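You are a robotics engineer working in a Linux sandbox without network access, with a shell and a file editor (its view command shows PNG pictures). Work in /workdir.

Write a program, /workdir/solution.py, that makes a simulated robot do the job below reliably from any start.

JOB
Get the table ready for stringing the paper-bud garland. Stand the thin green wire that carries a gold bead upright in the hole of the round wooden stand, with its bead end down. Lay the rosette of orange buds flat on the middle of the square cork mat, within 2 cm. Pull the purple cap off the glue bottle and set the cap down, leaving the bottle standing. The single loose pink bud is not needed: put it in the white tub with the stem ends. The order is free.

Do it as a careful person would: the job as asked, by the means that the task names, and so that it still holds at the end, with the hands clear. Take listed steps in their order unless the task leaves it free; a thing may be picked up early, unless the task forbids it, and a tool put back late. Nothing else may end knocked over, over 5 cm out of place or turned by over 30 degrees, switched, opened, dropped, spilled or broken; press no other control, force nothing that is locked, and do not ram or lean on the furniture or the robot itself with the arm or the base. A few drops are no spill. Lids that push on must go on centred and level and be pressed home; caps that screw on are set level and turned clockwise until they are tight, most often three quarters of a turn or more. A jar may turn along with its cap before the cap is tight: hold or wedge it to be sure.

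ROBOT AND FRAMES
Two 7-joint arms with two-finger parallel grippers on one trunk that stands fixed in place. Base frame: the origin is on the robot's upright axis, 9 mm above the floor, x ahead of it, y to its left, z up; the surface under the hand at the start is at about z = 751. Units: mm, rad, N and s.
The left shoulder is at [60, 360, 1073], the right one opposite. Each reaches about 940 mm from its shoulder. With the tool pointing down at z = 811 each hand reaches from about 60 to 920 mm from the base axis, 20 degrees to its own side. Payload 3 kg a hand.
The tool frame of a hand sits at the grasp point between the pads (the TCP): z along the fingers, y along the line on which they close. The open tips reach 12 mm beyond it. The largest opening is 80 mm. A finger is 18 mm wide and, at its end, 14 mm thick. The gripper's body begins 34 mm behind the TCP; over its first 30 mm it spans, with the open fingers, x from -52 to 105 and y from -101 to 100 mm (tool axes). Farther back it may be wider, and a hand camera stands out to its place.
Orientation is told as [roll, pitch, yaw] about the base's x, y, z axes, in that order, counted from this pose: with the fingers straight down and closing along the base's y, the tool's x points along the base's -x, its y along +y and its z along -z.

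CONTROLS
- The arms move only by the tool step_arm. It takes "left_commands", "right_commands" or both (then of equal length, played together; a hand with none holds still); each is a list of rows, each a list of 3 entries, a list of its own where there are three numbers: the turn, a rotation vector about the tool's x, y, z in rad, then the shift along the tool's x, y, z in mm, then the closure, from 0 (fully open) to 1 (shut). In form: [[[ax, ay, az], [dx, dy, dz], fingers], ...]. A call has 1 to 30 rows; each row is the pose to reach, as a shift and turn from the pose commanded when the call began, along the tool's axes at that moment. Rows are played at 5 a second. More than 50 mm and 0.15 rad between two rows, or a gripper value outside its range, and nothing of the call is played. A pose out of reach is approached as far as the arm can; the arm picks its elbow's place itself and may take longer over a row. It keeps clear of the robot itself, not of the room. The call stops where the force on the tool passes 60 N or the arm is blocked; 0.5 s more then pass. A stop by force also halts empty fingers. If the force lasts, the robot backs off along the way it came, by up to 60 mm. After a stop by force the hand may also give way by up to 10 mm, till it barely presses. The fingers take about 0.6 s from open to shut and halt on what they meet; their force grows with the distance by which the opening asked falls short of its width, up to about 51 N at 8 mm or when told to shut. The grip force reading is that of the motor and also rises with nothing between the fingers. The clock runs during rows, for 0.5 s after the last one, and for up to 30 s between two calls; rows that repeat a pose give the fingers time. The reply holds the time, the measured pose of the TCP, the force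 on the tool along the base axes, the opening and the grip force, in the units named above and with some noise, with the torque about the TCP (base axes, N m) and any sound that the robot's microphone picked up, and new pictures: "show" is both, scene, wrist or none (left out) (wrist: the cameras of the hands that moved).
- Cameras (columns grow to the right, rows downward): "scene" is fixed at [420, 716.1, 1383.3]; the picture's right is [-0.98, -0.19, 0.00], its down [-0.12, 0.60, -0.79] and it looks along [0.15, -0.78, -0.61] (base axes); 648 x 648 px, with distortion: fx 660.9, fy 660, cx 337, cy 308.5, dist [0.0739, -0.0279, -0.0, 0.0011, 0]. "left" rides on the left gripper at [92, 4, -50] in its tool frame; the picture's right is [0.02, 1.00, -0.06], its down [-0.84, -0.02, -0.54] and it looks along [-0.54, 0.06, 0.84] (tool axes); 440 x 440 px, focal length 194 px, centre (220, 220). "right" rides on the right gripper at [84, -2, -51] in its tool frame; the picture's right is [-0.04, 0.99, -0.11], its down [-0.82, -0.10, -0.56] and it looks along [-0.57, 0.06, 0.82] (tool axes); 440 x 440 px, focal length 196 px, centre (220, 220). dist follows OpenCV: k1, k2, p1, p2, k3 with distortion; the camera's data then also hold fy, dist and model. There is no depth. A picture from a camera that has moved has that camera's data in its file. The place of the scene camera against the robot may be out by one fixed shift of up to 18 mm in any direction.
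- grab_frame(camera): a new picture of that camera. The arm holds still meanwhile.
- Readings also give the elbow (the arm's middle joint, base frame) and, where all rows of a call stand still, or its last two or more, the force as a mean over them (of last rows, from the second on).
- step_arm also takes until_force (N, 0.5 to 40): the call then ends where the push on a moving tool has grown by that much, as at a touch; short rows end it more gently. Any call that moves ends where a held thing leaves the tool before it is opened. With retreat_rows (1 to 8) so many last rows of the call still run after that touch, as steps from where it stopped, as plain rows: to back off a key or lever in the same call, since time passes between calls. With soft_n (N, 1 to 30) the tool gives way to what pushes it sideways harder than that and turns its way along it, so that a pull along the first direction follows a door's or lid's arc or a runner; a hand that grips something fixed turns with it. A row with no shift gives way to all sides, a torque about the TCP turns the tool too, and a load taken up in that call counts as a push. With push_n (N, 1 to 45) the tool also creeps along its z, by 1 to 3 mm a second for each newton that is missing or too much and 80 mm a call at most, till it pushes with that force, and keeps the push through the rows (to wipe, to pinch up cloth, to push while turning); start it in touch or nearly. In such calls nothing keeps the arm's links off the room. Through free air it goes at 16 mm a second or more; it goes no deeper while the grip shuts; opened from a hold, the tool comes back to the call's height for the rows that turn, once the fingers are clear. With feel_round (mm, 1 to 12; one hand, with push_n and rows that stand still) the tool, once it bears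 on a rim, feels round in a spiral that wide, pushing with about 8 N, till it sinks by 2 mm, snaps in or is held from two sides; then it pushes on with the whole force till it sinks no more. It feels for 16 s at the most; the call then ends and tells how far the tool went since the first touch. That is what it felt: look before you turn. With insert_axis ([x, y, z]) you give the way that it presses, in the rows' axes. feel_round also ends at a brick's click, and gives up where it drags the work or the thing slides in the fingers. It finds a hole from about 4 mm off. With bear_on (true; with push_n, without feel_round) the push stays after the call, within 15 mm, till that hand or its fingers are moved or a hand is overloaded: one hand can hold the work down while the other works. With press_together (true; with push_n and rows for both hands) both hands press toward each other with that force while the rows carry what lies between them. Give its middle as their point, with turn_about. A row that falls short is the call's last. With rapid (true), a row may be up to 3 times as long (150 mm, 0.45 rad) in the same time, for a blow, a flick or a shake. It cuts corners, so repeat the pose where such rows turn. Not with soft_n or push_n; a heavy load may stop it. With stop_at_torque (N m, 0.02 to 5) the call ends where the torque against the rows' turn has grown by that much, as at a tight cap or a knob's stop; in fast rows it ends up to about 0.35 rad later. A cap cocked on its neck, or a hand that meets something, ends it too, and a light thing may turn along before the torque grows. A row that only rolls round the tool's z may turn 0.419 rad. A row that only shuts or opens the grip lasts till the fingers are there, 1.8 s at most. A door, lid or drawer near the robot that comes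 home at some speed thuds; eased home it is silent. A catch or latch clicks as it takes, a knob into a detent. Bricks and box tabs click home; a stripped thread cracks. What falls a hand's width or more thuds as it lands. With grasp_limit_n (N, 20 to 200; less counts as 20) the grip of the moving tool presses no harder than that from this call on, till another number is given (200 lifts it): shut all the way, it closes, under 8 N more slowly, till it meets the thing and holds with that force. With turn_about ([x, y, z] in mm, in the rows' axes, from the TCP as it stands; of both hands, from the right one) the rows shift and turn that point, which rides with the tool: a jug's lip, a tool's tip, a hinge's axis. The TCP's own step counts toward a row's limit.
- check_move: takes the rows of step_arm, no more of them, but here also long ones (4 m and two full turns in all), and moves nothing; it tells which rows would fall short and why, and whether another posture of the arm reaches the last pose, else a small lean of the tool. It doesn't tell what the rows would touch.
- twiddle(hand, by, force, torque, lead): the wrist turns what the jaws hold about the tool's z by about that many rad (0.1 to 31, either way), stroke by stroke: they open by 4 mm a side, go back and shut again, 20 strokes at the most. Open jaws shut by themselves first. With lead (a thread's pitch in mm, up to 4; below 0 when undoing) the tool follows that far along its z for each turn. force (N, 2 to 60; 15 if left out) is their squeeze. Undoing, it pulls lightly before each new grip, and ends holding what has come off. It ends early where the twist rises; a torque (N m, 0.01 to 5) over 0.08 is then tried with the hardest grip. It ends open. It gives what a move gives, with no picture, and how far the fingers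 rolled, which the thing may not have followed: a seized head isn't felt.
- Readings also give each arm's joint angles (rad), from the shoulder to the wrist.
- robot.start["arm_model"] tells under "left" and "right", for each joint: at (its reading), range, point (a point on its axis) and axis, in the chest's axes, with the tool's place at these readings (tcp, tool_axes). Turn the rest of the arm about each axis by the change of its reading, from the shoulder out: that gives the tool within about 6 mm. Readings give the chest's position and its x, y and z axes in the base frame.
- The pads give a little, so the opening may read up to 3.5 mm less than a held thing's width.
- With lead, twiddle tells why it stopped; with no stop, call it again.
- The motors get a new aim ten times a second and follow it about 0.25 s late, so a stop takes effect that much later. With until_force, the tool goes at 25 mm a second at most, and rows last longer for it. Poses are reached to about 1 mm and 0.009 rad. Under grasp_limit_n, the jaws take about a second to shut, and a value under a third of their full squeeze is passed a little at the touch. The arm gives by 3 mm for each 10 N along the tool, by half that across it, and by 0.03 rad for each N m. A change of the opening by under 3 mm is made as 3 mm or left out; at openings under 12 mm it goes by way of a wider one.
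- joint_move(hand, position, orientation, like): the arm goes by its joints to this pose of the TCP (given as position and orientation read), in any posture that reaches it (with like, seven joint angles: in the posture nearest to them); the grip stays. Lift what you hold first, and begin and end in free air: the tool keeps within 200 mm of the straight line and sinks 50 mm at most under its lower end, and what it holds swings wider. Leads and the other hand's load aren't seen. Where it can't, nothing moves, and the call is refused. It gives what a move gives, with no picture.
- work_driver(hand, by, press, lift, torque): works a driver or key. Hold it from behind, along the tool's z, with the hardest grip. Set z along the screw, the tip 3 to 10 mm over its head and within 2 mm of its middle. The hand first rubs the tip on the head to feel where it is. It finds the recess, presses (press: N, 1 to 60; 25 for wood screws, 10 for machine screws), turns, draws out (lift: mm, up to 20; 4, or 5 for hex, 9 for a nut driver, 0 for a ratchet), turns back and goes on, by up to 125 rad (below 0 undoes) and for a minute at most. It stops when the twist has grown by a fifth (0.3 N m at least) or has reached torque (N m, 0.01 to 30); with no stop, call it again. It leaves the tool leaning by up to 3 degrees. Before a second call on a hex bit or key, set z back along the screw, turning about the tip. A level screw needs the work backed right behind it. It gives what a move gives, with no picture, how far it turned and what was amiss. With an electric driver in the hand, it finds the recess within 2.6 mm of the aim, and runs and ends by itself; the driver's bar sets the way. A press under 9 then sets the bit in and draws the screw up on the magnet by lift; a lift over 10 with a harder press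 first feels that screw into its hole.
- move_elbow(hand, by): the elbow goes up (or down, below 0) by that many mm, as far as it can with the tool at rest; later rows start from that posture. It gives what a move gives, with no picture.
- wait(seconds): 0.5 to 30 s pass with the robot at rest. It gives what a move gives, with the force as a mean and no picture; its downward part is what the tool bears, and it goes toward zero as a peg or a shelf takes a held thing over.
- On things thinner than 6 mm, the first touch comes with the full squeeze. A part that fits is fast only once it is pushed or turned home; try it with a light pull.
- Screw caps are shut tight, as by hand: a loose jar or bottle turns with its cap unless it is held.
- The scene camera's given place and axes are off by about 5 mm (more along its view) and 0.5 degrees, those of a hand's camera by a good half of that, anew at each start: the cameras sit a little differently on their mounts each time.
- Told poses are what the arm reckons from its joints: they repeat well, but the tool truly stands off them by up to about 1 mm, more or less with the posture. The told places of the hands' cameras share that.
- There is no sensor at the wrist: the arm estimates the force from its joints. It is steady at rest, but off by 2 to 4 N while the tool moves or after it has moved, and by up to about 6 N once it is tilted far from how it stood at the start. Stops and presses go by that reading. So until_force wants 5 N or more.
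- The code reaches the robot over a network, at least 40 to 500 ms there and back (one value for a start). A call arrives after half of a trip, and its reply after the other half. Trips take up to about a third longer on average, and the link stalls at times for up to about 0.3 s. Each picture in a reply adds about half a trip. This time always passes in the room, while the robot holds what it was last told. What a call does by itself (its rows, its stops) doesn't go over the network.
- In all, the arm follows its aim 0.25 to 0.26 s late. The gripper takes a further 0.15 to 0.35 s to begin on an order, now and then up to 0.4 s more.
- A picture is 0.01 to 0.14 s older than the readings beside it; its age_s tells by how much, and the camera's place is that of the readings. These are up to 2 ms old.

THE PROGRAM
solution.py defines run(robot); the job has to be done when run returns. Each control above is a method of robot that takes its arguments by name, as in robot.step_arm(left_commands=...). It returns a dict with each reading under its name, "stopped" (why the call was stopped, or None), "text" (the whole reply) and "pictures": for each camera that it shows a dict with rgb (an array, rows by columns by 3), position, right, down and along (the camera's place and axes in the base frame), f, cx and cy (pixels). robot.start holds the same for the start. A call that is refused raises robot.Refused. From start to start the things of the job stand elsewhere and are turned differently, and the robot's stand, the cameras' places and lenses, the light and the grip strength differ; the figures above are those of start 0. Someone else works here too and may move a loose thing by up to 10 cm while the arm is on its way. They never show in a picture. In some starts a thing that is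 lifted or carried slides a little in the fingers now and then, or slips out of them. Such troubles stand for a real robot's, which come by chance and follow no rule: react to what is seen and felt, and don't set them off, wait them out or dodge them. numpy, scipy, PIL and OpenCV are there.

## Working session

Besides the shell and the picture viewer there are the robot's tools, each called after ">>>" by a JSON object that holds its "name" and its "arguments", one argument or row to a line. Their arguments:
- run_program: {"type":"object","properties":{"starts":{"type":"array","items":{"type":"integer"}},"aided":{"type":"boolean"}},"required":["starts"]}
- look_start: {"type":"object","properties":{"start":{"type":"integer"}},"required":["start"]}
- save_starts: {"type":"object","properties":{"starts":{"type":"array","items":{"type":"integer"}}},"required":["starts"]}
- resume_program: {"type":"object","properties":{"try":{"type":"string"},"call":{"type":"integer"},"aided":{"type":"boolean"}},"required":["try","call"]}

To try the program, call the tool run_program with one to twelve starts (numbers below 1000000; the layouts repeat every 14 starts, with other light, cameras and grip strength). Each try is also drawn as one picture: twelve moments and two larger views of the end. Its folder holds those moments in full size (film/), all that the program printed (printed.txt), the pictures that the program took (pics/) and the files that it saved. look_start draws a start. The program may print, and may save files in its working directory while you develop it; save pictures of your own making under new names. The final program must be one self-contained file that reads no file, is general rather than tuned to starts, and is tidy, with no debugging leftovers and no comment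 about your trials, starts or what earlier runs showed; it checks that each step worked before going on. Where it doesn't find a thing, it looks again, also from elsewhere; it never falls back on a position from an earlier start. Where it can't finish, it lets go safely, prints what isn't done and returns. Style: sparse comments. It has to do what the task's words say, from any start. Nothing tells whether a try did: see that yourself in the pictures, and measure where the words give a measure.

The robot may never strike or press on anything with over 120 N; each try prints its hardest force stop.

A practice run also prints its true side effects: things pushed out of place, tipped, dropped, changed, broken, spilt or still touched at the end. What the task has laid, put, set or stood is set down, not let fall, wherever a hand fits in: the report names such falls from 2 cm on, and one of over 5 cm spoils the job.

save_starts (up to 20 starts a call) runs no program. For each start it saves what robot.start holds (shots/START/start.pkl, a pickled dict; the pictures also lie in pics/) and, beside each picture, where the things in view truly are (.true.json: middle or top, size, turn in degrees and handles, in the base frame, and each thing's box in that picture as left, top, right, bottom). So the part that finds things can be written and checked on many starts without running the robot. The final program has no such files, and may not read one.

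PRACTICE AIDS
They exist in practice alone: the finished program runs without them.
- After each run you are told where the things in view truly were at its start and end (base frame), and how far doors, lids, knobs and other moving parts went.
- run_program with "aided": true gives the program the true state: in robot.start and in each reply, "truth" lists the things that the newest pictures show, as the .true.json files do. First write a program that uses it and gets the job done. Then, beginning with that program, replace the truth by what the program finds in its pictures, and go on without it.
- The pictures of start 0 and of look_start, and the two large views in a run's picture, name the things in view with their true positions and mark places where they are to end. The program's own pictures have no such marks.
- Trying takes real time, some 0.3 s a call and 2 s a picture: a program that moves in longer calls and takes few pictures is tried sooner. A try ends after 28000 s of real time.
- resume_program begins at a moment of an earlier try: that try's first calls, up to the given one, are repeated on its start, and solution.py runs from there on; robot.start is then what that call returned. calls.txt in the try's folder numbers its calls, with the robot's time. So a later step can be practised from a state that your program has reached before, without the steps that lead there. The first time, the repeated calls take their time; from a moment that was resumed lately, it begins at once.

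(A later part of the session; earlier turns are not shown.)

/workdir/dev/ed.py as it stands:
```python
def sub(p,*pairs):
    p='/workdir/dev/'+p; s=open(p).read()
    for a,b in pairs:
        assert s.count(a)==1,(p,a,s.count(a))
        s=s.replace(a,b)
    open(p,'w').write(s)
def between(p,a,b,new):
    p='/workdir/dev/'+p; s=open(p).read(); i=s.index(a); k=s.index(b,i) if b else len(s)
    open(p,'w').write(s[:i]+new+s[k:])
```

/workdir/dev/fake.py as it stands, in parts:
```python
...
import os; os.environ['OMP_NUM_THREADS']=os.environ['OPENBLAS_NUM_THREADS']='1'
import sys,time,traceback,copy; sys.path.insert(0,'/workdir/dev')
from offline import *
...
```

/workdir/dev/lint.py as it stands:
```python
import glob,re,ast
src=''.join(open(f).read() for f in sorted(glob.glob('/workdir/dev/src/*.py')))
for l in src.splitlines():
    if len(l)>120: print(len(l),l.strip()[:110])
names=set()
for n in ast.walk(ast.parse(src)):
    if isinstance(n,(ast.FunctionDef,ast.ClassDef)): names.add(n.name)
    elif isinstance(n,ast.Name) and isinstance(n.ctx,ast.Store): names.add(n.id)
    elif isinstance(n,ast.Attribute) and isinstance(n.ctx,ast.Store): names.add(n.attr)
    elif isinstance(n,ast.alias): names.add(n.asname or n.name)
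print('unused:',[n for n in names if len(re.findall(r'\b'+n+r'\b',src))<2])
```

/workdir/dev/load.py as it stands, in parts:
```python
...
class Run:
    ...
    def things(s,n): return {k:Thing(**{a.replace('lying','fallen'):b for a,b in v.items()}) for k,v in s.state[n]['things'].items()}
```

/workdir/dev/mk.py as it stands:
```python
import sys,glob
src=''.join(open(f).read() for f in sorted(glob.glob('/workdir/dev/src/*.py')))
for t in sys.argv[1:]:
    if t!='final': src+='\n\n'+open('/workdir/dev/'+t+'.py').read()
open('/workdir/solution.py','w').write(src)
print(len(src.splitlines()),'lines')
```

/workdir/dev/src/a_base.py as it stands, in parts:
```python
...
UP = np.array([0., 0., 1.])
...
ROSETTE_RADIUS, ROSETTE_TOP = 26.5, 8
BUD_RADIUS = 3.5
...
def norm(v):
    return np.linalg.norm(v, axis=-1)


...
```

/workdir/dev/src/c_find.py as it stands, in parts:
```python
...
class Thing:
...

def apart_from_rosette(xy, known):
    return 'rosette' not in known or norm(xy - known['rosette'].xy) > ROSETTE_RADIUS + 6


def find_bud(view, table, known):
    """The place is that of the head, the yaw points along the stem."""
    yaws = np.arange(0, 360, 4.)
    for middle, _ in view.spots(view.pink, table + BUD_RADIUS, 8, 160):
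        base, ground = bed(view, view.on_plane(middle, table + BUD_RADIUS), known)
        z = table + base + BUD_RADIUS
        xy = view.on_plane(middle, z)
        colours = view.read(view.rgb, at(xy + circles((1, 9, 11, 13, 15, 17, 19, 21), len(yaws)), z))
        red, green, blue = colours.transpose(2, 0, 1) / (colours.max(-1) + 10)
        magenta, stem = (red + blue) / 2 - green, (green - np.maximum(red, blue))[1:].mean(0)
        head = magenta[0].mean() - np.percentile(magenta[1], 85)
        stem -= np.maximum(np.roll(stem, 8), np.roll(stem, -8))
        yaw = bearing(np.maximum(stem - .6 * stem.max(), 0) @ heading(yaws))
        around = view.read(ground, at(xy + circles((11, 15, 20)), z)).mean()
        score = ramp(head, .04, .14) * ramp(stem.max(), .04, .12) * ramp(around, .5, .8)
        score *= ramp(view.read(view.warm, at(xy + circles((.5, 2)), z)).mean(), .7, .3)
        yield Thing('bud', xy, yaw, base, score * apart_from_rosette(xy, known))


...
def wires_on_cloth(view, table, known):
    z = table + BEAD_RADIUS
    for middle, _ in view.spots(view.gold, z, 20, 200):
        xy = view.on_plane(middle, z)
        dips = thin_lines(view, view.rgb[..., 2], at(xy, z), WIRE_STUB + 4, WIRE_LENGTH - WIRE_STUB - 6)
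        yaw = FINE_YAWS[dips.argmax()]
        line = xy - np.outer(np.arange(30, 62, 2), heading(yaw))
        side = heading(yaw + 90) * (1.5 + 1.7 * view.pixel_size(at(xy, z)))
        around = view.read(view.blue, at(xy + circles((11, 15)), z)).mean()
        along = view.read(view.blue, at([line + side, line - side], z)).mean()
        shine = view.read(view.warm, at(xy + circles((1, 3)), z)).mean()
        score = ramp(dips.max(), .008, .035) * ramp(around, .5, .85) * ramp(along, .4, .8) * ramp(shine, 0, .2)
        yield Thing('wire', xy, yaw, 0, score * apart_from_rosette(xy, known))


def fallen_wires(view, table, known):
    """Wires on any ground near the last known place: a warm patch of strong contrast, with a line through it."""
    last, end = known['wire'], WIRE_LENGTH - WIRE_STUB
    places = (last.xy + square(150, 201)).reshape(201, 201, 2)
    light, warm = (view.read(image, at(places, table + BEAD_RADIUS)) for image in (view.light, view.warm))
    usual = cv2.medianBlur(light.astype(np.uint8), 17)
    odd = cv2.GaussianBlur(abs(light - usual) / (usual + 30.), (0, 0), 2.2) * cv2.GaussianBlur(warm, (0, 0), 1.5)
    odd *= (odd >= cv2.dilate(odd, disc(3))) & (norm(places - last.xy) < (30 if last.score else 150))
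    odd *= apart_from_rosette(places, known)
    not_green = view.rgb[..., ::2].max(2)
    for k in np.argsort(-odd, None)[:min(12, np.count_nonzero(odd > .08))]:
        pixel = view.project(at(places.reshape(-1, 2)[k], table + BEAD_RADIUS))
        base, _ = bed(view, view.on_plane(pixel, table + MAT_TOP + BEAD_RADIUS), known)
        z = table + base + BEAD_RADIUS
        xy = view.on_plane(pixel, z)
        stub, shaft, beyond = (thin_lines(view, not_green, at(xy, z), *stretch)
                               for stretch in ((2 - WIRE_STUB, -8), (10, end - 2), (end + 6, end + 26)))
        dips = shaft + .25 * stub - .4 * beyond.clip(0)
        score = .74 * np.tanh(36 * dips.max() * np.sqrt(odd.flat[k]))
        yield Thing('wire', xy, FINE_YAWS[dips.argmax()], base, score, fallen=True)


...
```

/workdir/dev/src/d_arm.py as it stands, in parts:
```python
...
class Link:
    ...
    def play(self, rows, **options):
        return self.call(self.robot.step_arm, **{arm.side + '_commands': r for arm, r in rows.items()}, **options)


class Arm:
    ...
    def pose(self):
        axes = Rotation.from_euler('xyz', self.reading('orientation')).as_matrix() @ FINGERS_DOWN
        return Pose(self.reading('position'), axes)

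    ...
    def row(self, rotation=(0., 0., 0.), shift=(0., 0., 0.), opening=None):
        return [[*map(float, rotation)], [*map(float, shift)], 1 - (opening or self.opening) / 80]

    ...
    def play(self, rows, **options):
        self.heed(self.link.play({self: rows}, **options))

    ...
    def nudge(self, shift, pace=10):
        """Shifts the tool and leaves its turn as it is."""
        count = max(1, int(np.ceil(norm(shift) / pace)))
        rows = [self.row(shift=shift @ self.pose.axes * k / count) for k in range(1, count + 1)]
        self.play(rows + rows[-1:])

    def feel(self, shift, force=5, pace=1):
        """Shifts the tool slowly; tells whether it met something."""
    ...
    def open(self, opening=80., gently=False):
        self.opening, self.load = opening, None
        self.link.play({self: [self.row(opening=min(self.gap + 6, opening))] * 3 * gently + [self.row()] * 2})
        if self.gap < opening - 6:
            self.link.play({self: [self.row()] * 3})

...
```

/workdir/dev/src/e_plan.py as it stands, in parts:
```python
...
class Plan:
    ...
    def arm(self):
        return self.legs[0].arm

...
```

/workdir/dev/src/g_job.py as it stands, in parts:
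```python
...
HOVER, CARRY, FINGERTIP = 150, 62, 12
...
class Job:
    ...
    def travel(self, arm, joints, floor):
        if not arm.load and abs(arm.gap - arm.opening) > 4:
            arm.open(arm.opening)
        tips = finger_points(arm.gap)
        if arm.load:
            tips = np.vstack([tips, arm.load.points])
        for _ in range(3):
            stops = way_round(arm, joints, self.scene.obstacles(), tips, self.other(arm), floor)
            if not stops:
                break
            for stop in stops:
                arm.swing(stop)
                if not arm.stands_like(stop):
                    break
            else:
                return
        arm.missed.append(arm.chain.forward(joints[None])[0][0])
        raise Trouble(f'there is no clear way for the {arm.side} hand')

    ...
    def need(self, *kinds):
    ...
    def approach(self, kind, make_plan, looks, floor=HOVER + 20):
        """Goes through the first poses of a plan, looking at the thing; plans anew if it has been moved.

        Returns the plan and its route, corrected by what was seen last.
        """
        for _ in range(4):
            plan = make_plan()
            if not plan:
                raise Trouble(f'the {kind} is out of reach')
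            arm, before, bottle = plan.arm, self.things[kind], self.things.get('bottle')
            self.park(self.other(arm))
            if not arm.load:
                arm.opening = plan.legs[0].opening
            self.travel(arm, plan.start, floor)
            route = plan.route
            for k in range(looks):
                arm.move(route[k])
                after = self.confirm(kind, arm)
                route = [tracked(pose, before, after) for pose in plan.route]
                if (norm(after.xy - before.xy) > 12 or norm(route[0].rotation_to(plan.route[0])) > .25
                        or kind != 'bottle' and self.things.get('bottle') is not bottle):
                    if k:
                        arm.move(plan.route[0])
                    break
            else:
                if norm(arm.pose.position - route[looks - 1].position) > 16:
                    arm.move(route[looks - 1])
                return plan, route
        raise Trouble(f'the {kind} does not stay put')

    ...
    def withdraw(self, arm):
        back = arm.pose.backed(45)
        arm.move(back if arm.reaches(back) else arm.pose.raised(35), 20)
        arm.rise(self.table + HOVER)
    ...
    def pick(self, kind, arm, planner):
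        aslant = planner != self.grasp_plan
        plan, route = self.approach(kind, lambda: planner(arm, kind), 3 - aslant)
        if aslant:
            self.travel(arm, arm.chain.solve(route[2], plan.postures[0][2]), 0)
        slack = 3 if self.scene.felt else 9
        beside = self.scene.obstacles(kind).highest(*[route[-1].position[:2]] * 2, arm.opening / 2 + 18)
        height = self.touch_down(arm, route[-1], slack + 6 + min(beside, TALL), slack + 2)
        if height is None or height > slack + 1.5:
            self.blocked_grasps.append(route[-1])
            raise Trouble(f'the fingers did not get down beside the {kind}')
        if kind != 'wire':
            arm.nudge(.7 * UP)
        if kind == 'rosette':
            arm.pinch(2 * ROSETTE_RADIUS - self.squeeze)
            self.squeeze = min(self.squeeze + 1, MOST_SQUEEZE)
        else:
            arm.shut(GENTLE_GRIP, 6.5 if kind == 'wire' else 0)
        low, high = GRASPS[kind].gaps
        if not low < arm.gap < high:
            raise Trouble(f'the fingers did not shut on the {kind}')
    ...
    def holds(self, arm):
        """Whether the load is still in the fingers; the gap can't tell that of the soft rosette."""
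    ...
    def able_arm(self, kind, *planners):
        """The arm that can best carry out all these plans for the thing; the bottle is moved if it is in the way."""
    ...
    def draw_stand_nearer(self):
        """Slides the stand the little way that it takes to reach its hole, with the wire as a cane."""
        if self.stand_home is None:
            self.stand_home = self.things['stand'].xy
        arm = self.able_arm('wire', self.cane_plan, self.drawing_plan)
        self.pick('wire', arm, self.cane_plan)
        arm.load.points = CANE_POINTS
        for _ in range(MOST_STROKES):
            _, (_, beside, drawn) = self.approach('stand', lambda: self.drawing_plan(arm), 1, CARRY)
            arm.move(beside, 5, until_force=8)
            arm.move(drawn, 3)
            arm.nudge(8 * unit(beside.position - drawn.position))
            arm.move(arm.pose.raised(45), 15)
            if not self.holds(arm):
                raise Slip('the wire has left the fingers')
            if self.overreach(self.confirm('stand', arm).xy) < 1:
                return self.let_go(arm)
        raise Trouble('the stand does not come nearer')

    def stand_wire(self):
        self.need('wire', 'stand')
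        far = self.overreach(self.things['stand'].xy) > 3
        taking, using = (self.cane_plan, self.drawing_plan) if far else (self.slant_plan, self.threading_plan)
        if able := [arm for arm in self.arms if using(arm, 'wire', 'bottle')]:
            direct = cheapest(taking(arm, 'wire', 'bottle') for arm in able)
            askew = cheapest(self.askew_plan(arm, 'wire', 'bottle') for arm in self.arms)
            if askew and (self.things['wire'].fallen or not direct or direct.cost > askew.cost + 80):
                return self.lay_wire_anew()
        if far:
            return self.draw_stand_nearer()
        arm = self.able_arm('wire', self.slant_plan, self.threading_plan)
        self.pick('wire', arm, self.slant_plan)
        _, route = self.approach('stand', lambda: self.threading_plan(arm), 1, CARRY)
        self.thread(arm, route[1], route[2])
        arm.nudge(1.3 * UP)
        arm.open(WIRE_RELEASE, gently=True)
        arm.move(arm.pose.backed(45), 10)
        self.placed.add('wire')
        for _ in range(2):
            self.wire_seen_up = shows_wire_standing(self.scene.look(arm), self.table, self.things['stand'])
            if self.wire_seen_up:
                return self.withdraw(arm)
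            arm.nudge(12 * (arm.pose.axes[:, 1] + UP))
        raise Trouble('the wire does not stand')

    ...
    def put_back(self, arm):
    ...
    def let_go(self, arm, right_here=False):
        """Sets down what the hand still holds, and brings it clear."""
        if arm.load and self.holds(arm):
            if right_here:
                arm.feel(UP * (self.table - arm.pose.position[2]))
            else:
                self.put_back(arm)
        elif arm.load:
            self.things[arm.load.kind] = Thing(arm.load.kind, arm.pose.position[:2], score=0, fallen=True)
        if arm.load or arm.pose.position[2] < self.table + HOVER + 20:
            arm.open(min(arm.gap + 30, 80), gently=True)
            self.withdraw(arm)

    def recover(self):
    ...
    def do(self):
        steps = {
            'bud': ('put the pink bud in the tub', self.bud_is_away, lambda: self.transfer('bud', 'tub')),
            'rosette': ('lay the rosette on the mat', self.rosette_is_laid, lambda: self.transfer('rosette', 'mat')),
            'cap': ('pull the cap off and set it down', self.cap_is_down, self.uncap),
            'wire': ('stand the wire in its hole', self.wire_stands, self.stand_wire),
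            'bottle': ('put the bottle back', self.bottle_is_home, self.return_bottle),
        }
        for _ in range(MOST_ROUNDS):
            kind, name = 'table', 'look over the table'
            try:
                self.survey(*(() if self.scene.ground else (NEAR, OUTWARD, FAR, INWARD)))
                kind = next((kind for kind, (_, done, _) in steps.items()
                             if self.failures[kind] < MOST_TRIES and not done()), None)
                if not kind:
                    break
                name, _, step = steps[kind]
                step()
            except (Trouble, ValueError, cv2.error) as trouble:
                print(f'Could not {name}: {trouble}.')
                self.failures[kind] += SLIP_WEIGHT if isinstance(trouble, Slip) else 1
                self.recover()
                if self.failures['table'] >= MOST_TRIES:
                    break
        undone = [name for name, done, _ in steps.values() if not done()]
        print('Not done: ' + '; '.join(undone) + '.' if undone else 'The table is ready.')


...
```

```bash
cd /workdir && cat dev/x_drop.py dev/x_debug.py; cat dev/src/d_arm.py
```

```text
def run(robot):
    r=_Robot(robot); r.note(robot.start); j=Job(r); _JOB.append(j); sc=j.scene
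    rng=np.random.default_rng(int(robot.start['left_position'][0]*10))
    try:
        j.survey(NEAR,OUTWARD,FAR,INWARD); j.transfer('rosette','mat'); j.survey()
        m,t,s=(j.things[k].xy for k in('mat','tub','stand'))
        d=GRID.xy[sc.ground.heights==SCRAP_HEIGHT]; d=d[norm(d-(m+t)/2)<170]; d=d[np.argsort(d[:,0])[:len(d)//2]]
        u=unit(m-t)
        T=[m-38*u+rng.normal(0,6,2),d[rng.integers(len(d))],m+(36,0)+rng.normal(0,6,2),s-50*unit(s-(60,0)),t+72*u,d[rng.integers(len(d))],t+20*u,m+rng.normal(0,14,2),np.array([480.,0])]
        for k,xy in enumerate(T):
          for attempt in range(4):
            ok=False
            try:
                j.need('wire'); w=j.things['wire']; _log('WIRE ERR',k,w.xy-43*heading(w.yaw)-r.truth['wire'][0][:2],w.base,w.fallen,r.truth['wire'])
                arm=j.able_arm('wire',j.askew_plan); w=j.pick('wire',arm,j.askew_plan)
                arm.load.points=arm.load.refuge.local(at(w.xy+np.outer(WIRE_RUN,heading(w.yaw)),j.table+w.base))
                P=arm.load.refuge.moved(-at(w.xy,w.base)); yaws=rng.normal(0,45,12)
                p=choose(np.arange(12)*3,Leg(arm,[[P.turned(turn('z',y-w.yaw),0.).moved(at(xy,60.))] for y in yaws],sc.obstacles(),30,STRETCHED))
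                if p: j.travel(arm,p.start,CARRY); L=arm.load; arm.open(50); arm.load=L; _log('DROPPED',k,xy)
                ok=True
            except Trouble as e: print('Could not',k,e)
            j.recover(); j.survey()
            if ok: break
          else: break
    finally: _pickle.dump(_PICS,open('state.pkl','wb')); _pickle.dump(_GROUNDS,open('ground.pkl','wb'))
import time as _time, pickle as _pickle, traceback as _tb
np.set_printoptions(precision=1, suppress=True, linewidth=200)
_LOG=open('trace.txt','w',buffering=1); _N=[0]; _T0=_time.time(); _JOB=[]; _PICS={}
def _log(*a): print('[%3d %5.0f]'%(_N[0],_time.time()-_T0),*a,file=_LOG)
_print=print
def print(*a,**k):
    if 'file' in k: return _print(*a,**k)
    _log('PRINT',*a)
    if str(a[0])[:1].isupper(): _print('[%d]'%_N[0],str(a[0])[:230],*a[1:])
_NAMES={'cork mat':'mat','white tub':'tub','wire stand':'stand','glue bottle':'bottle','dyed paper bud':'bud','garland wire':'wire','glue cap':'cap'}
class _Robot:
    def __init__(s,r): s.r=r; s.start=r.start; s.Refused=r.Refused; s.truth={}
    def note(s,rep):
        T=rep.get('truth') or []; T=T['things'] if isinstance(T,dict) else T
        for t in T:
            if t['name'] in _NAMES and 'centre' in t and 'size' in t:
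                k=_NAMES[t['name']]; v=(t['centre'],t['yaw'],t['tilt'])
                if s.truth.get(k)!=v:
                    held=''
                    for a in (_JOB[0].arms if _JOB else []):
                        if a.load and a.load.kind==k and a.side+'_position' in rep:
                            P=Pose(np.array(rep[a.side+'_position']),Rotation.from_euler('xyz',rep[a.side+'_orientation']).as_matrix()@FINGERS_DOWN)
                            held='inhand %s'%P.local(np.array(v[0]))
                    _log('   truth',k,*v,held); s.truth[k]=v
    def __getattr__(s,name):
        def call(**k):
            _N[0]+=1
            try: rep=getattr(s.r,name)(**k)
            except s.Refused as e: _log('REFUSED',name,np.array(k.get('like',0)),str(e)[:300]); raise
            if name=='step_arm':
                for h in('left','right'):
                    if h+'_commands' in k:
                        heard=[l for l in rep['text'].splitlines() if 'heard' in l]
                        _log(h[0],len(k[h+'_commands']),{a:b for a,b in k.items() if 'commands' not in a} or '',np.array(rep[h+'_position']),'gap',rep[h+'_finger_gap'],rep[h+'_grasp_force'],'F',np.array(rep[h+'_contact_force']),'q',np.array(rep[h+'_joint angles']),'TOUCH' if 'as much as was' in (rep['stopped'] or '') else (rep['stopped'] or ''),*heard)
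            elif name=='joint_move':
                h=k['hand']; dq=abs(np.array(k['like'])-rep[h+'_joint angles']).max()
                _log(h[0],0,'JM' if dq<.4 else 'JM-OFF %s'%tuple([np.round(k['like'],1).tolist()]),'%.2f'%dq,np.array(rep[h+'_position']),'gap',rep[h+'_finger_gap'],rep[h+'_grasp_force'],'q',np.array(rep[h+'_joint angles']),rep['stopped'] or '')
            else:
                _log(name,k,rep.get('stopped') or '')
                if _JOB and name=='grab_frame': 
                    j=_JOB[0]; _PICS[_N[0]]=dict(placed=set(j.placed),mounts=dict(j.scene.mounts),table=j.table,things={a:replace(b,view=None).__dict__ for a,b in j.things.items()},readings={a:b for a,b in j.link.readings.items() if a not in('pictures','truth','text')},truth=dict(s.truth))
            s.note(rep)
            if name!='step_arm' and _N[0] in _PICS: _PICS[_N[0]]['truth']=dict(s.truth)
            return rep
        return call
def _trace(cls,names,show=lambda r:''):
    for n in names:
        def wrap(f,n=n):
            def g(self,*a,**k):
                t=_time.time(); _a=[x.side if isinstance(x,Arm) else x for x in a if isinstance(x,(str,Arm))]
                if show is None: _log('>>',n,*_a)
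                r=f(self,*a,**k)
                if show: _log('  <',n,*_a,show(r),'(%.1fs)'%(_time.time()-t))
                return r
            return g
        setattr(cls,n,wrap(getattr(cls,n)))
_trace(Job,['transfer','uncap','stand_wire','return_bottle','carry_bottle','recover','survey','pull_cap','fetch_cap','move_bottle_aside','draw_stand_nearer','lay_wire_anew'],None)
_trace(Job,[n for n in dir(Job) if n.endswith('_plan')],lambda p:p and (p.arm.side,round(float(p.cost),1),p.option,p.start.round(1).tolist()))
_trace(Job,['touch_down','holds'],lambda r:r if r is None else round(float(r),1))
_trace(Job,['collar_in_picture'],lambda r:r)
_trace(Scene,['locate'],lambda t:t and (t.xy.round(1).tolist(),round(float(t.yaw),1),t.base,round(float(t.score),2))+('lying',)*t.fallen)
_GROUNDS={}; _gi=Ground.__init__
def _ground_init(self,*a):
    import zlib
    _gi(self,*a); _GROUNDS[_N[0]]=zlib.compress(_pickle.dumps(self.__dict__),1)
Ground.__init__=_ground_init
_fh=find_hole
def find_hole(*a):
    r=_fh(*a); _log('  < hole',r); return r
def run(robot):
    r=_Robot(robot); r.note(robot.start); j=Job(r); _JOB.append(j)
    try: j.do()
    finally:
        _log('table',j.table,j.scene.mounts); _pickle.dump(_PICS,open('state.pkl','wb')); _pickle.dump(_GROUNDS,open('ground.pkl','wb'))


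# ---------------------------------------------------------------- the arms

@dataclass
class Pose:
    """One pose of a tool, or an array of them."""
    position: np.ndarray
    axes: np.ndarray

    def __getitem__(self, index):
        return Pose(self.position[index], self.axes[index])

    def moved(self, shift):
        return Pose(self.position + shift, self.axes)

    def raised(self, by):
        return self.moved(by * UP)

    def backed(self, by):
        return self.moved(-by * self.axes[..., 2])

    def turned(self, rotation, about):
        return Pose(about + rotation @ (self.position - about), rotation @ self.axes)

    def place(self, points):
        return self.position[..., None, :] + points @ np.swapaxes(self.axes, -1, -2)

    def local(self, points):
        return (points - self.position) @ self.axes

    def rotation_to(self, other):
        """Rotation vectors in this pose's own axes."""
        return Rotation.from_matrix(np.swapaxes(self.axes, -1, -2) @ other.axes).as_rotvec()


def tool(position, yaw=0., lean=0., spin=0.):
    """The fingers point down, leaning toward the yaw; without spin the camera is on the lower side."""
    return Pose(np.array(position, float), turn('z', yaw) @ turn('y', -lean) @ FINGERS_DOWN @ turn('z', spin))


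def stack(poses):
    poses = [stack(pose) if isinstance(pose, (list, tuple)) else pose for pose in poses]
    return Pose(np.array([pose.position for pose in poses]), np.array([pose.axes for pose in poses]))


def box(*spans):
    ticks = [np.linspace(low, high, int(np.ceil((high - low) / 23)) + 1) for low, high in spans]
    return np.stack(np.meshgrid(*ticks), -1).reshape(-1, 3)


def finger_points(opening):
    finger = box((-9, 9), (opening / 2, opening / 2 + 14), (-34, 12))
    return np.vstack([finger, finger * [1, -1, 1]])


HAND_POINTS = np.vstack([box((-23, 23), (-101, 101), (-100, -36)), box((-32, 32), (-40, 40), (-105, -85)),
                         box((-52, -52), (-16, 16), (-74, -44)), box((62, 62), (-62, 62), (-145, -125)),
                         box((78, 98), (-18, 18), (-90, -47)), box((112, 112), (-18, 18), (-90, -58)),
                         box((45, 70), (-12, 12), (-115, -85))])
BALL = np.vstack([-UP, UP, *[at(circles(np.cos(a), 8)[0], np.sin(a)) for a in (-.8, 0, .8)]])
# Balls that make up the forearm: toward the elbow, to the inner side, radius.
FOREARM = np.array([[0, 78, 60], [0, 40, 60], [0, 0, 56], [70, 92, 40], [120, 85, 40], [180, 50, 54], [230, 0, 62]])
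HOME_JOINTS, STRETCHED = np.array([0, .3, 0, 2, 0, 1, 0]), .55
SEEDS = np.array([[0, .5, 0, 2, roll, .8, spin] for roll in (-1.5, 0, 1.5) for spin in (-2.6, -.8, 1)])


def filled(postures, step):
    return np.vstack([np.linspace(a, b, int(norm(a - b) / step) + 2) for a, b in zip(postures, postures[1:])])


class Chain:
    """The kinematics of one arm, for many postures at a time."""

    def __init__(self, model, chest):
        self.rest = np.array(model['at'])
        self.low, self.high = np.array(model['range']).T
        self.points = chest.place(np.array(model['point']))
        self.hinges = unit(np.array(model['axis']) @ chest.axes.T)
        axes = Rotation.from_matrix(chest.axes @ np.array(model['tool_axes']).T).as_matrix()
        self.tool = Pose(chest.place(np.array([model['tcp']]))[0], axes)
        self.shoulder = self.points[0]

    def forward(self, joints):
        """The tool's poses, and a point and the direction of each joint's axis."""
        rotation, shift = np.tile(np.eye(3), (len(joints), 1, 1)), np.zeros((len(joints), 3))
        points, hinges = [], []
        for point, hinge, angle in zip(self.points, self.hinges, (joints - self.rest).T[..., None, None]):
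            points.append(rotation @ point + shift)
            hinges.append(rotation @ hinge)
            cross = np.cross(np.eye(3), hinge)
            rotation = rotation @ (np.eye(3) + np.sin(angle) * cross + (1 - np.cos(angle)) * cross @ cross)
            shift = points[-1] - rotation @ point
        pose = Pose(rotation @ self.tool.position + shift, rotation @ self.tool.axes)
        return pose, np.stack(points, 1), np.stack(hinges, 1)

    def inverse(self, goal, joints, steps=50):
        """Damped least squares, elbow up and off the joint limits: the postures and whether they get there."""
        for left in range(steps, -1, -1):
            pose, points, hinges = self.forward(joints)
            twist = Rotation.from_matrix(goal.axes @ np.swapaxes(pose.axes, 1, 2)).as_rotvec()
            error = np.c_[(goal.position - pose.position) / 300, twist]
            if not left:
                return joints, norm(error) < .004
            lever = np.concatenate([np.cross(hinges, pose.position[:, None] - points) / 300, hinges], 2)
            jacobian = np.swapaxes(lever, 1, 2)
            solver = lever @ np.linalg.inv(jacobian @ lever + (.02 if left > 15 else .002) * np.eye(6))
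            pull = .6 * (np.maximum(self.low + .35 - joints, 0) - np.maximum(joints - self.high + .35, 0))
            pull[:, 2] -= .15 * joints[:, 2]
            pull *= left > 10
            step = (solver @ (error[..., None] - jacobian @ pull[..., None]))[..., 0] + pull
            step /= np.maximum(1, abs(step).max(1, keepdims=True) / .35)
            joints = np.clip(joints + step, self.low + .03, self.high - .03)

    def solve(self, goal, seed):
        joints, reached = self.inverse(stack([goal]), seed[None])
        if not reached[0]:
            raise Trouble('a pose is out of reach')
        return joints[0]

    def room(self, joints):
        return np.minimum(joints - self.low, self.high - joints)

    def strain(self, joints):
        """What speaks against a posture: joints near their limits, a singular wrist, a stretched or low elbow."""
        cramped = (ramp(self.room(joints), .45, .03) ** 2).sum(-1)
        singular = ramp(np.hypot(np.cos(joints[..., 4]), joints[..., 5] + .12), .5, .1)
        return 30 * cramped + 60 * singular + 8 * joints[..., 2] ** 2 + 10 * ramp(joints[..., 3], 1., .4)

    def link_points(self, joints):
        """Points on the wrist and on the forearm, with room for the arm's own choice of its elbow."""
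        pose, points, hinges = self.forward(joints)
        along = hinges[:, 4] * np.sign(self.hinges[4] @ (self.points[3] - self.points[5]))
        inward = hinges[:, 5] * -np.sign(self.shoulder[1])
        forearm = points[:, 5, None] + FOREARM[:, :1] * along[:, None] + FOREARM[:, 1:2] * inward[:, None]
        knuckle = (forearm[:, :1] - pose.position[:, None]) @ pose.axes
        swung = np.concatenate([pose.place(knuckle @ turn('z', angle)) for angle in (-30, 30)], 1)
        balls = (pose.place(np.outer((-135, -180, -225, -250), UP))[:, :, None] + 52 * BALL,
                 forearm[:, :, None] + FOREARM[:, 2, None, None] * BALL, swung[:, :, None] + FOREARM[0, 2] * BALL)
        return np.concatenate(balls, 1).reshape(len(joints), -1, 3)


class Link:
    """The robot, with its latest readings."""

    def __init__(self, robot):
        self.robot, self.readings = robot, robot.start

    def call(self, control, **arguments):
        try:
            self.readings = control(**arguments)
        except self.robot.Refused as refusal:
            raise Refusal(f'a move was refused: {refusal}') from None
        return self.readings['stopped']

    def play(self, rows, **options):
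        return self.call(self.robot.step_arm, **{arm.side + '_commands': r for arm, r in rows.items()}, **options)


class Arm:
    def __init__(self, link, side):
        self.link, self.side = link, side
        self.outward = 1 if side == 'left' else -1
        chest = Pose(np.array(link.readings['chest position']), np.array(link.readings['chest axes']).T)
        self.chain = Chain(link.readings['arm_model'][side], chest)
        self.opening = 80.
        self.load = self.parked_neighbour = None
        self.missed = []

    def reading(self, name):
        return np.array(self.link.readings[f'{self.side}_{name}'], float)

    @property
    def pose(self):
        axes = Rotation.from_euler('xyz', self.reading('orientation')).as_matrix() @ FINGERS_DOWN
        return Pose(self.reading('position'), axes)

    @property
    def joints(self):
        return self.reading('joint angles')

    @property
    def gap(self):
        return float(self.reading('finger_gap'))

    def outline(self):
        return np.vstack([self.pose.place(HAND_POINTS), self.chain.link_points(self.joints[None])[0]])

    def stands_like(self, joints):
        return abs(self.joints - joints).max() < .4

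    def reaches(self, pose):
        joints, reached = self.chain.inverse(stack([pose]), self.joints[None])
        return reached[0] and joints[0, 3] > STRETCHED

    def row(self, rotation=(0., 0., 0.), shift=(0., 0., 0.), opening=None):
        return [[*map(float, rotation)], [*map(float, shift)], 1 - (opening or self.opening) / 80]

    def line(self, goal, pace, count=1):
        rotation, shift = self.pose.rotation_to(goal), self.pose.local(goal.position)
        count = int(np.ceil(max(count, norm(shift) / pace, norm(rotation) / .13)))
        return [self.row(rotation * k / count, shift * k / count) for k in range(1, count + 1)]

    def heed(self, stopped):
        if stopped:
            kind = Touch if 'as much as was asked' in stopped else Slip if 'left the tool' in stopped else Trouble
            if kind is Trouble:
                self.missed.append(self.pose)
            raise kind(f'the {self.side} hand {stopped.split(";")[0]}')

    def play(self, rows, **options):
        self.heed(self.link.play({self: rows}, **options))

    def move(self, goal, pace=40, **options):
        """Goes straight to the pose, the slower the more its joints have to turn."""
        bend = abs(self.chain.inverse(stack([goal]), self.joints[None], 10)[0] - self.joints).max()
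        while len(rows := self.line(goal, pace, min(1 + bend / .08, 20))) > 29:
            before = self.pose.position
            self.play(rows[:29], **options)
            if norm(self.pose.position - before) < pace:
                self.miss(goal)
        self.play(rows + rows[-1:], **options)
        if norm(self.pose.position - goal.position) > 2.5:
            self.play(self.line(goal, pace)[:30], **options)
        if norm(self.pose.position - goal.position) > 6 or norm(self.pose.rotation_to(goal)) > .06:
            self.miss(goal)

    def miss(self, goal):
        self.missed.append(goal)
        raise Trouble(f'the {self.side} hand fell short of a pose')

    def rise(self, height):
        """Goes up to that height, or as near it as the arm reaches."""
        poses = (self.pose.raised(by) for by in np.arange(height - self.pose.position[2], 10, -20))
        if pose := next(filter(self.reaches, poses), None):
            self.move(pose)

    def settle(self, goal):
        """Goes to the pose as exactly as the arm can; it makes no move at all for a very small step."""
        self.move(goal.raised(2), 10)
        for height in (0, 2, 0):
            if norm((self.pose.position - goal.position)[:2]) > .4:
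                self.move(goal.raised(height), 10)

    def swing(self, joints):
        """Turns the joints straight to the posture."""
        goal = self.chain.forward(joints[None])[0][0]
        angles = Rotation.from_matrix(goal.axes @ FINGERS_DOWN).as_euler('xyz')
        try:
            self.heed(self.link.call(self.link.robot.joint_move, hand=self.side, position=goal.position.tolist(),
                                     orientation=angles.tolist(), like=joints.tolist()))
        except Refusal:
            path = self.chain.forward(filled([self.joints, joints], .04)[1:])[0]
            for part in np.array_split(np.arange(len(path.position)), len(path.position) // 25 + 1):
                self.play([self.row(self.pose.rotation_to(path[k]), self.pose.local(path[k].position)) for k in part])
        if norm(self.pose.position - goal.position) > 25:
            self.miss(goal)

    def nudge(self, shift, pace=10):
        """Shifts the tool and leaves its turn as it is."""
        count = max(1, int(np.ceil(norm(shift) / pace)))
        rows = [self.row(shift=shift @ self.pose.axes * k / count) for k in range(1, count + 1)]
        self.play(rows + rows[-1:])

    def feel(self, shift, force=5, pace=1):
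        """Shifts the tool slowly; tells whether it met something."""
        count = min(30, int(np.ceil(norm(shift) / pace)))
        rows = [self.row(shift=shift @ self.pose.axes * k / count) for k in range(1, count + 1)]
        try:
            self.play(rows, until_force=force)
        except Touch:
            return True
        return False

    def open(self, opening=80., gently=False):
        self.opening, self.load = opening, None
        self.link.play({self: [self.row(opening=min(self.gap + 6, opening))] * 3 * gently + [self.row()] * 2})
        if self.gap < opening - 6:
            self.link.play({self: [self.row()] * 3})

    def shut(self, force, opening=0.):
        self.opening = opening
        self.play([self.row()] * 4, grasp_limit_n=force)
        return self.gap

    def pinch(self, opening):
        """Closes on a soft thing, whose giving way may be taken for a slip; lets go if the jaws close much too far."""
        before, self.opening = self.opening, opening
        self.link.play({self: [self.row()] * 4})
        if self.gap < opening - 4.5:
            self.open(before)
            raise Slip('the jaws closed too far')
        if self.gap < opening - 1.5:
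            self.opening = self.gap
```

```bash
cd /workdir/dev && cat > /tmp/e1.py <<'E'
import sys; sys.path.insert(0,'/workdir/dev')
from ed import *
sub('src/c_find.py',
("""def apart_from_rosette(xy, known):
    return 'rosette' not in known or norm(xy - known['rosette'].xy) > ROSETTE_RADIUS + 6
""","""def apart(xy, known, *kinds):
    reaches = {'rosette': ROSETTE_RADIUS + 6, 'bud': BUD_RADIUS + 6}
    return np.all([norm(xy - known[kind].xy) > reaches[kind] for kind in kinds if kind in known], 0)
"""),
("yield Thing('bud', xy, yaw, base, score * apart_from_rosette(xy, known))","yield Thing('bud', xy, yaw, base, score * apart(xy, known, 'rosette'))"),
("yield Thing('wire', xy, yaw, 0, score * apart_from_rosette(xy, known))","yield Thing('wire', xy, yaw, 0, score * apart(xy, known, 'rosette', 'bud'))"),
("odd *= apart_from_rosette(places, known)","odd *= apart(places, known, 'rosette', 'bud')"))
sub('src/d_arm.py',
("""        self.opening = 80.
        self.load = self""","""        self.opening, self.closed = 80., False
        self.load = self"""),
("self.opening, self.load = opening, None","self.opening, self.closed, self.load = opening, False, None"),
("""        self.opening = opening
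        self.play([self.row()] * 4, grasp""","""        self.opening, self.closed = opening, True
        self.play([self.row()] * 4, grasp"""),
("before, self.opening = self.opening, opening","before, self.opening, self.closed = self.opening, opening, True"))
sub('src/g_job.py',
("""                if norm(arm.pose.position - route[looks - 1].position) > 16:""","""                if looks and norm(arm.pose.position - route[looks - 1].position) > 16:"""),
("""        aslant = planner != self.grasp_plan
        plan, route = self.approach(kind, lambda: planner(arm, kind), 3 - aslant)
""","""        aslant = planner != self.grasp_plan
        # A fallen wire has just been seen from all sides; a single picture would add nothing to that.
        looks = 0 if kind == 'wire' and self.things[kind].fallen else 3 - aslant
        plan, route = self.approach(kind, lambda: planner(arm, kind), looks)
"""),
("""        if kind != 'wire':
            arm.nudge(.7 * UP)""","""        if kind != 'wire' or self.things[kind].base:
            arm.nudge(.7 * UP)"""),
("""        if arm.load and self.holds(arm):
            if right_here:
                arm.feel(UP * (self.table - arm.pose.position[2]))
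            else:
                self.put_back(arm)
        elif arm.load:
            self.things[arm.load.kind] = Thing(arm.load.kind, arm.pose.position[:2], score=0, fallen=True)
        if arm.load or arm.pose.position[2] < self.table + HOVER + 20:
            arm.open(min(arm.gap + 30, 80), gently=True)
            self.withdraw(arm)
""","""        if arm.load:
            held = self.holds(arm)
            if held and right_here:
                arm.feel(UP * (self.table - arm.pose.position[2]))
            elif held:
                self.put_back(arm)
            self.things[arm.load.kind] = Thing(arm.load.kind, arm.pose.position[:2], score=0, fallen=not held)
        if arm.closed:
            arm.open(min(arm.gap + (30 if arm.load else 18), 80), gently=True)
        if arm.pose.position[2] < self.table + HOVER + 20:
            self.withdraw(arm)
"""))
E
python /tmp/e1.py; cd /workdir; python dev/lint.py; cat dev/fake.py | head -80
```

```text
unused: ['__getitem__']
"""fake.py FROM TO [v]: the job's logic on made-up layouts with a purely kinematic robot"""
import os; os.environ['OMP_NUM_THREADS']=os.environ['OPENBLAS_NUM_THREADS']='1'
import sys,time,traceback,copy; sys.path.insert(0,'/workdir/dev')
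from offline import *
cv2.setNumThreads(1)
REL={k:np.array([things_of(G[l][0])[k].xy-things_of(G[l][0])['tub'].xy for l in range(14)]) for k in('stand','bottle','rosette','bud')}
RAD={'stand':35,'bottle':20,'rosette':27,'bud':22}
def layout(seed):
    rng=np.random.default_rng(seed); lay=seed%14; T,g=G[lay]; W=things_of(T); g=copy.deepcopy(g)
    if seed>=14:
        c=np.rint((rng.uniform((535,50),(735,295))-W['tub'].xy)/4).astype(int)
        for k in g: g[k]=np.roll(g[k],(c[1],c[0]),(-2,-1))
        g['empty'][5:]|=ndimage.binary_fill_holes(g['empty'][0])
        for t in W.values(): t.xy=t.xy+4*c
        for k in REL: del W[k]
        gr=Ground.__new__(Ground); gr.__dict__.update(g)
        for k in REL:
            ob=Obstacles(gr,0,W.values())
            for _ in range(9999):
                xy=W['tub'].xy+REL[k][rng.integers(14)]+rng.normal(0,40,2)
                d=min(norm(np.r_[xy-(60,s*360),285]) for s in(-1,1))
                if GRID.read(ob.room,xy)>RAD[k]+GAP and d<975 and xy[0]>330: break
            W[k]=Thing(k,xy,rng.uniform(0,360)*(k in('bud','rosette')))
    return lay,T['white tub']['foot_top_z'][0],g,W
GAP=int(os.environ.get('GAP',15))
def play(self,rows,**o):
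    r=self.readings=dict(self.readings); S.calls+=1
    for arm,rs in rows.items():
        P=arm.pose; q=arm.joints
        for k,(rot,sh,c) in enumerate(rs):
            if k<len(rs)-1 and norm(np.subtract(sh,rs[-1][1]))<40 and norm(np.subtract(rot,rs[-1][0]))<.1: continue
            goal=Pose(P.position+P.axes@sh,P.axes@Rotation.from_rotvec(rot).as_matrix())
            q=arm.chain.inverse(stack([goal]),q[None],16 if k==len(rs)-1 else 12)[0][0]
        E=arm.chain.forward(q[None])[0][0]
        r[arm.side+'_position']=E.position; r[arm.side+'_joint angles']=q
        r[arm.side+'_orientation']=Rotation.from_matrix(E.axes@FINGERS_DOWN).as_euler('xyz'); r[arm.side+'_finger_gap']=max(80*(1-c),S.block.get(arm,0))
class S: pass
def swing(arm,q):
    r=arm.link.readings=dict(arm.link.readings); S.calls+=1; S.hops+=1; E=arm.chain.forward(q[None])[0][0]
    r[arm.side+'_position']=E.position; r[arm.side+'_joint angles']=q; r[arm.side+'_orientation']=Rotation.from_matrix(E.axes@FINGERS_DOWN).as_euler('xyz')
Arm.swing=swing
def shut(arm,force,opening=0.):
    h=arm.pose.position[2]-S.table; S.block[arm]=37 if 50<h<70 else 20 if 70<h<115 else 11
    arm.opening=opening; arm.play([arm.row()]); return arm.gap
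_open=Arm.open
def opn(arm,*a,**k):
    S.block[arm]=0; L=arm.load
    if L:
        P=arm.pose
        if L.kind=='wire' and (P.axes@WIRE_WAY)[2]<-.99 and L.points is not CANE_POINTS: del S.W['wire']
        elif L.kind=='cap': S.W['cap']=Thing('cap',P.position[:2])
        else:
            t=S.W[L.kind]; xy=P.position[:2] if L.kind=='bottle' else t.xy+(P.position-L.refuge.position)[:2]; t=replace(t,yaw=t.yaw+bearing(P.axes[:,1])-bearing(L.refuge.axes[:,1]))
            S.W[L.kind]=replace(t,xy=xy,base=6*(norm(xy-S.W['mat'].xy)<30)+3*(norm(xy-S.W['tub'].xy)<30))
    _open(arm,*a,**k)
_move=Arm.move
def move(arm,goal,pace=40,**o):
    if pace==3 and arm.load and arm.load.kind=='wire':
        d=(goal.position-arm.pose.position)[:2]; S.W['stand']=replace(S.W['stand'],xy=S.W['stand'].xy+d-11*unit(d))
    _move(arm,goal,pace,**o)
def survey(sc,stations):
    for s in (*stations,PARKED): sc.go_both(s)
    sc.seen={k for k in sc.sought if k in S.W}; sc.things.update({k:replace(S.W[k]) for k in sc.seen}); sc.ground=S.ground
def check(sc,k,arm): sc.things[k]=replace(S.W[k]); return sc.things[k]
def touch_down(j,arm,pose,a,b): arm.move(pose.raised(a)); arm.move(pose); return 0.
Link.play=play; Arm.shut=shut; Arm.open=opn; Arm.move=move; Scene.survey=survey; Scene.check=check; Job.touch_down=touch_down
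Scene.look=lambda *a:None; Job.collar_in_picture=lambda *a:np.zeros(2); Job.holds=lambda *a:True; Arm.feel=lambda *a,**k:True; sol.shows_wire_standing=lambda *a:True
Job.cap_is_on=lambda j,arm: sys._getframe(1).f_code.co_name!='pull_cap'
Job.thread=lambda j,arm,beside,pose:(arm.move(beside),arm.move(pose.raised(-10)))
def one(seed,verbose=False):
    lay,S.table,g,S.W=layout(seed); S.block={}; S.calls=S.hops=0; S.ground=Ground.__new__(Ground); S.ground.__dict__.update(g); W0=dict(S.W)
    class Rb: start=pickle.load(open('/workdir/shots/%d/start.pkl'%lay,'rb')); wait=lambda seconds:j.link.readings|{'stopped':None}
    j=Job(Rb); j.scene.table=S.table; j.scene.felt=True; out=[]; t=time.time()
    def pr(s):
        e=sys.exc_info()[2]; out.append(s.replace('Could not ','')+(' @'+'/'.join(f.name for f in traceback.extract_tb(e)[1:] if f.name[0]!='<') if e else ''))
    sol.print=pr
    try: j.do()
    except Exception: out.append('CRASH '+traceback.format_exc()[-400:])
    mv={k:int(norm(S.W[k].xy-W0[k].xy)) for k in('stand','bottle') if norm(S.W[k].xy-W0[k].xy)>1}
    print(seed,'OK' if out[-1].startswith('The table') else 'FAIL','%ds %d calls %d hops'%(time.time()-t,S.calls,S.hops),mv,*['\n     %dx %s'%(n,s) for s,n in Counter(out).items() if s[:8] not in('The tabl','Not done')],flush=True)
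```

```bash
cd /workdir && sed -i 's/    arm.opening=opening; arm.play(\[arm.row()\]); return arm.gap/    arm.opening=opening; arm.closed=True; arm.play([arm.row()]); return arm.gap/' dev/fake.py && grep -n "closed" dev/fake.py && python dev/mk.py x_debug x_drop && (timeout 560 python dev/fake.py 0 7 & timeout 560 python dev/fake.py 7 14; wait)
```

```text
44:    arm.opening=opening; arm.closed=True; arm.play([arm.row()]); return arm.gap
2099 lines
0 FAIL 7s 123 calls 33 hops {'bottle': 252} 
     1x CRASH stand_wire
    if able := [arm for arm in self.arms if using(arm, 'wire', 'bottle')]:
                                            ~~~~~^^^^^^^^^^^^^^^^^^^^^^^
  File "/workdir/solution.py", line 1842, in drawing_plan
    cost = norm(goal - self.stand_home) + 4 * max(self.overreach(goal), 0)
                ~~~~~^~~~~~~~~~~~~~~~~
TypeError: unsupported operand type(s) for -: 'float' and 'NoneType'

7 OK 7s 129 calls 43 hops {}
8 OK 6s 135 calls 49 hops {}
1 OK 10s 183 calls 50 hops {'bottle': 1}
9 OK 6s 127 calls 41 hops {}
2 FAIL 6s 122 calls 34 hops {'bottle': 211} 
     1x CRASH stand_wire
    if able := [arm for arm in self.arms if using(arm, 'wire', 'bottle')]:
                                            ~~~~~^^^^^^^^^^^^^^^^^^^^^^^
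  File "/workdir/solution.py", line 1842, in drawing_plan
    cost = norm(goal - self.stand_home) + 4 * max(self.overreach(goal), 0)
                ~~~~~^~~~~~~~~~~~~~~~~
TypeError: unsupported operand type(s) for -: 'float' and 'NoneType'

10 OK 6s 124 calls 38 hops {}
3 OK 6s 127 calls 41 hops {}
11 OK 6s 133 calls 47 hops {}
4 FAIL 4s 96 calls 30 hops {} 
     1x CRASH stand_wire
    if able := [arm for arm in self.arms if using(arm, 'wire', 'bottle')]:
                                            ~~~~~^^^^^^^^^^^^^^^^^^^^^^^
  File "/workdir/solution.py", line 1842, in drawing_plan
    cost = norm(goal - self.stand_home) + 4 * max(self.overreach(goal), 0)
                ~~~~~^~~~~~~~~~~~~~~~~
TypeError: unsupported operand type(s) for -: 'float' and 'NoneType'

5 OK 6s 128 calls 42 hops {}
12 OK 10s 185 calls 48 hops {}
6 OK 10s 187 calls 50 hops {'bottle': 1}
13 OK 11s 182 calls 57 hops {}
```

```bash
cd /workdir/dev && cat > /tmp/e2.py <<'E'
import sys; sys.path.insert(0,'/workdir/dev')
from ed import *
sub('src/g_job.py',
("""        if self.stand_home is None:
            self.stand_home = self.things['stand'].xy
        arm = self.able_arm('wire', self.cane_plan""","""        arm = self.able_arm('wire', self.cane_plan"""),
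("""        self.need('wire', 'stand')
""","""        self.need('wire', 'stand')
        if self.stand_home is None or norm(self.things['stand'].xy - self.stand_home) > 50:
            self.stand_home = self.things['stand'].xy
"""),
("except (Trouble, ValueError, cv2.error) as trouble:","except (Trouble, LookupError, ValueError, cv2.error) as trouble:"))
E
python /tmp/e2.py; cd /workdir; python dev/lint.py; python dev/mk.py x_debug x_drop && (timeout 560 python dev/fake.py these 0 2 4 $(seq 14 2 70) & timeout 560 python dev/fake.py these $(seq 15 2 75); wait) | cut -c1-200
```

```text
unused: ['__getitem__']
2099 lines
15 OK 6s 124 calls 38 hops {}
17 OK 6s 131 calls 45 hops {}
0 OK 13s 226 calls 66 hops {'stand': 30, 'bottle': 1}
19 OK 7s 126 calls 40 hops {}
21 OK 6s 126 calls 40 hops {}
2 OK 13s 221 calls 65 hops {'stand': 21, 'bottle': 1}
23 OK 6s 127 calls 41 hops {}
4 OK 8s 166 calls 57 hops {'stand': 23}
25 OK 6s 128 calls 42 hops {}
27 OK 7s 127 calls 41 hops {}
14 OK 16s 198 calls 50 hops {'bottle': 1}
29 OK 7s 129 calls 43 hops {}
16 OK 10s 195 calls 56 hops {'bottle': 1}
31 OK 11s 185 calls 48 hops {'bottle': 1}
18 OK 7s 124 calls 38 hops {}
33 OK 6s 132 calls 46 hops {}
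35 OK 7s 132 calls 46 hops {}
20 OK 11s 201 calls 62 hops {'bottle': 21}
37 OK 6s 126 calls 40 hops {}
22 OK 6s 132 calls 46 hops {}
24 OK 6s 135 calls 49 hops {}
39 OK 9s 184 calls 51 hops {}
41 OK 6s 130 calls 44 hops {}
26 OK 10s 188 calls 51 hops {}
43 OK 10s 191 calls 52 hops {'bottle': 1}
28 OK 8s 161 calls 52 hops {'stand': 24}
45 OK 6s 129 calls 43 hops {}
47 OK 10s 172 calls 53 hops {}
30 OK 17s 196 calls 56 hops {'bottle': 1}
49 OK 6s 124 calls 38 hops {}
32 OK 5s 130 calls 44 hops {}
51 OK 6s 131 calls 45 hops {}
34 OK 7s 143 calls 57 hops {}
36 OK 7s 133 calls 47 hops {}
38 OK 7s 145 calls 59 hops {}
53 OK 17s 179 calls 51 hops {'bottle': 1}
40 FAIL 13s 105 calls 26 hops {} 
     5x pull the cap off and set it down: the bottle is out of reach. @uncap/carry_bottle/approach
55 OK 17s 194 calls 58 hops {'bottle': 2}
42 OK 7s 131 calls 45 hops {}
57 OK 6s 127 calls 41 hops {}
44 OK 7s 132 calls 46 hops {}
59 OK 9s 182 calls 45 hops {}
61 OK 6s 125 calls 39 hops {}
63 OK 6s 126 calls 40 hops {}
46 OK 24s 234 calls 58 hops {'bottle': 1}
65 OK 7s 137 calls 51 hops {}
48 OK 6s 132 calls 46 hops {}
50 OK 10s 184 calls 51 hops {'bottle': 2}
67 OK 19s 178 calls 50 hops {'bottle': 1}
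52 OK 6s 130 calls 44 hops {}
69 OK 7s 131 calls 45 hops {}
54 OK 9s 174 calls 49 hops {'bottle': 1}
71 OK 7s 126 calls 40 hops {}
73 OK 7s 131 calls 45 hops {}
56 FAIL 14s 106 calls 27 hops {} 
     5x pull the cap off and set it down: the bottle is out of reach. @uncap/carry_bottle/approach
58 OK 6s 127 calls 41 hops {}
75 OK 16s 195 calls 53 hops {'bottle': 1}
60 OK 7s 127 calls 41 hops {}
62 OK 6s 129 calls 43 hops {}
64 OK 11s 187 calls 50 hops {'bottle': 1}
66 OK 10s 199 calls 54 hops {'bottle': 2}
68 OK 6s 128 calls 42 hops {}
70 OK 6s 127 calls 41 hops {}
```

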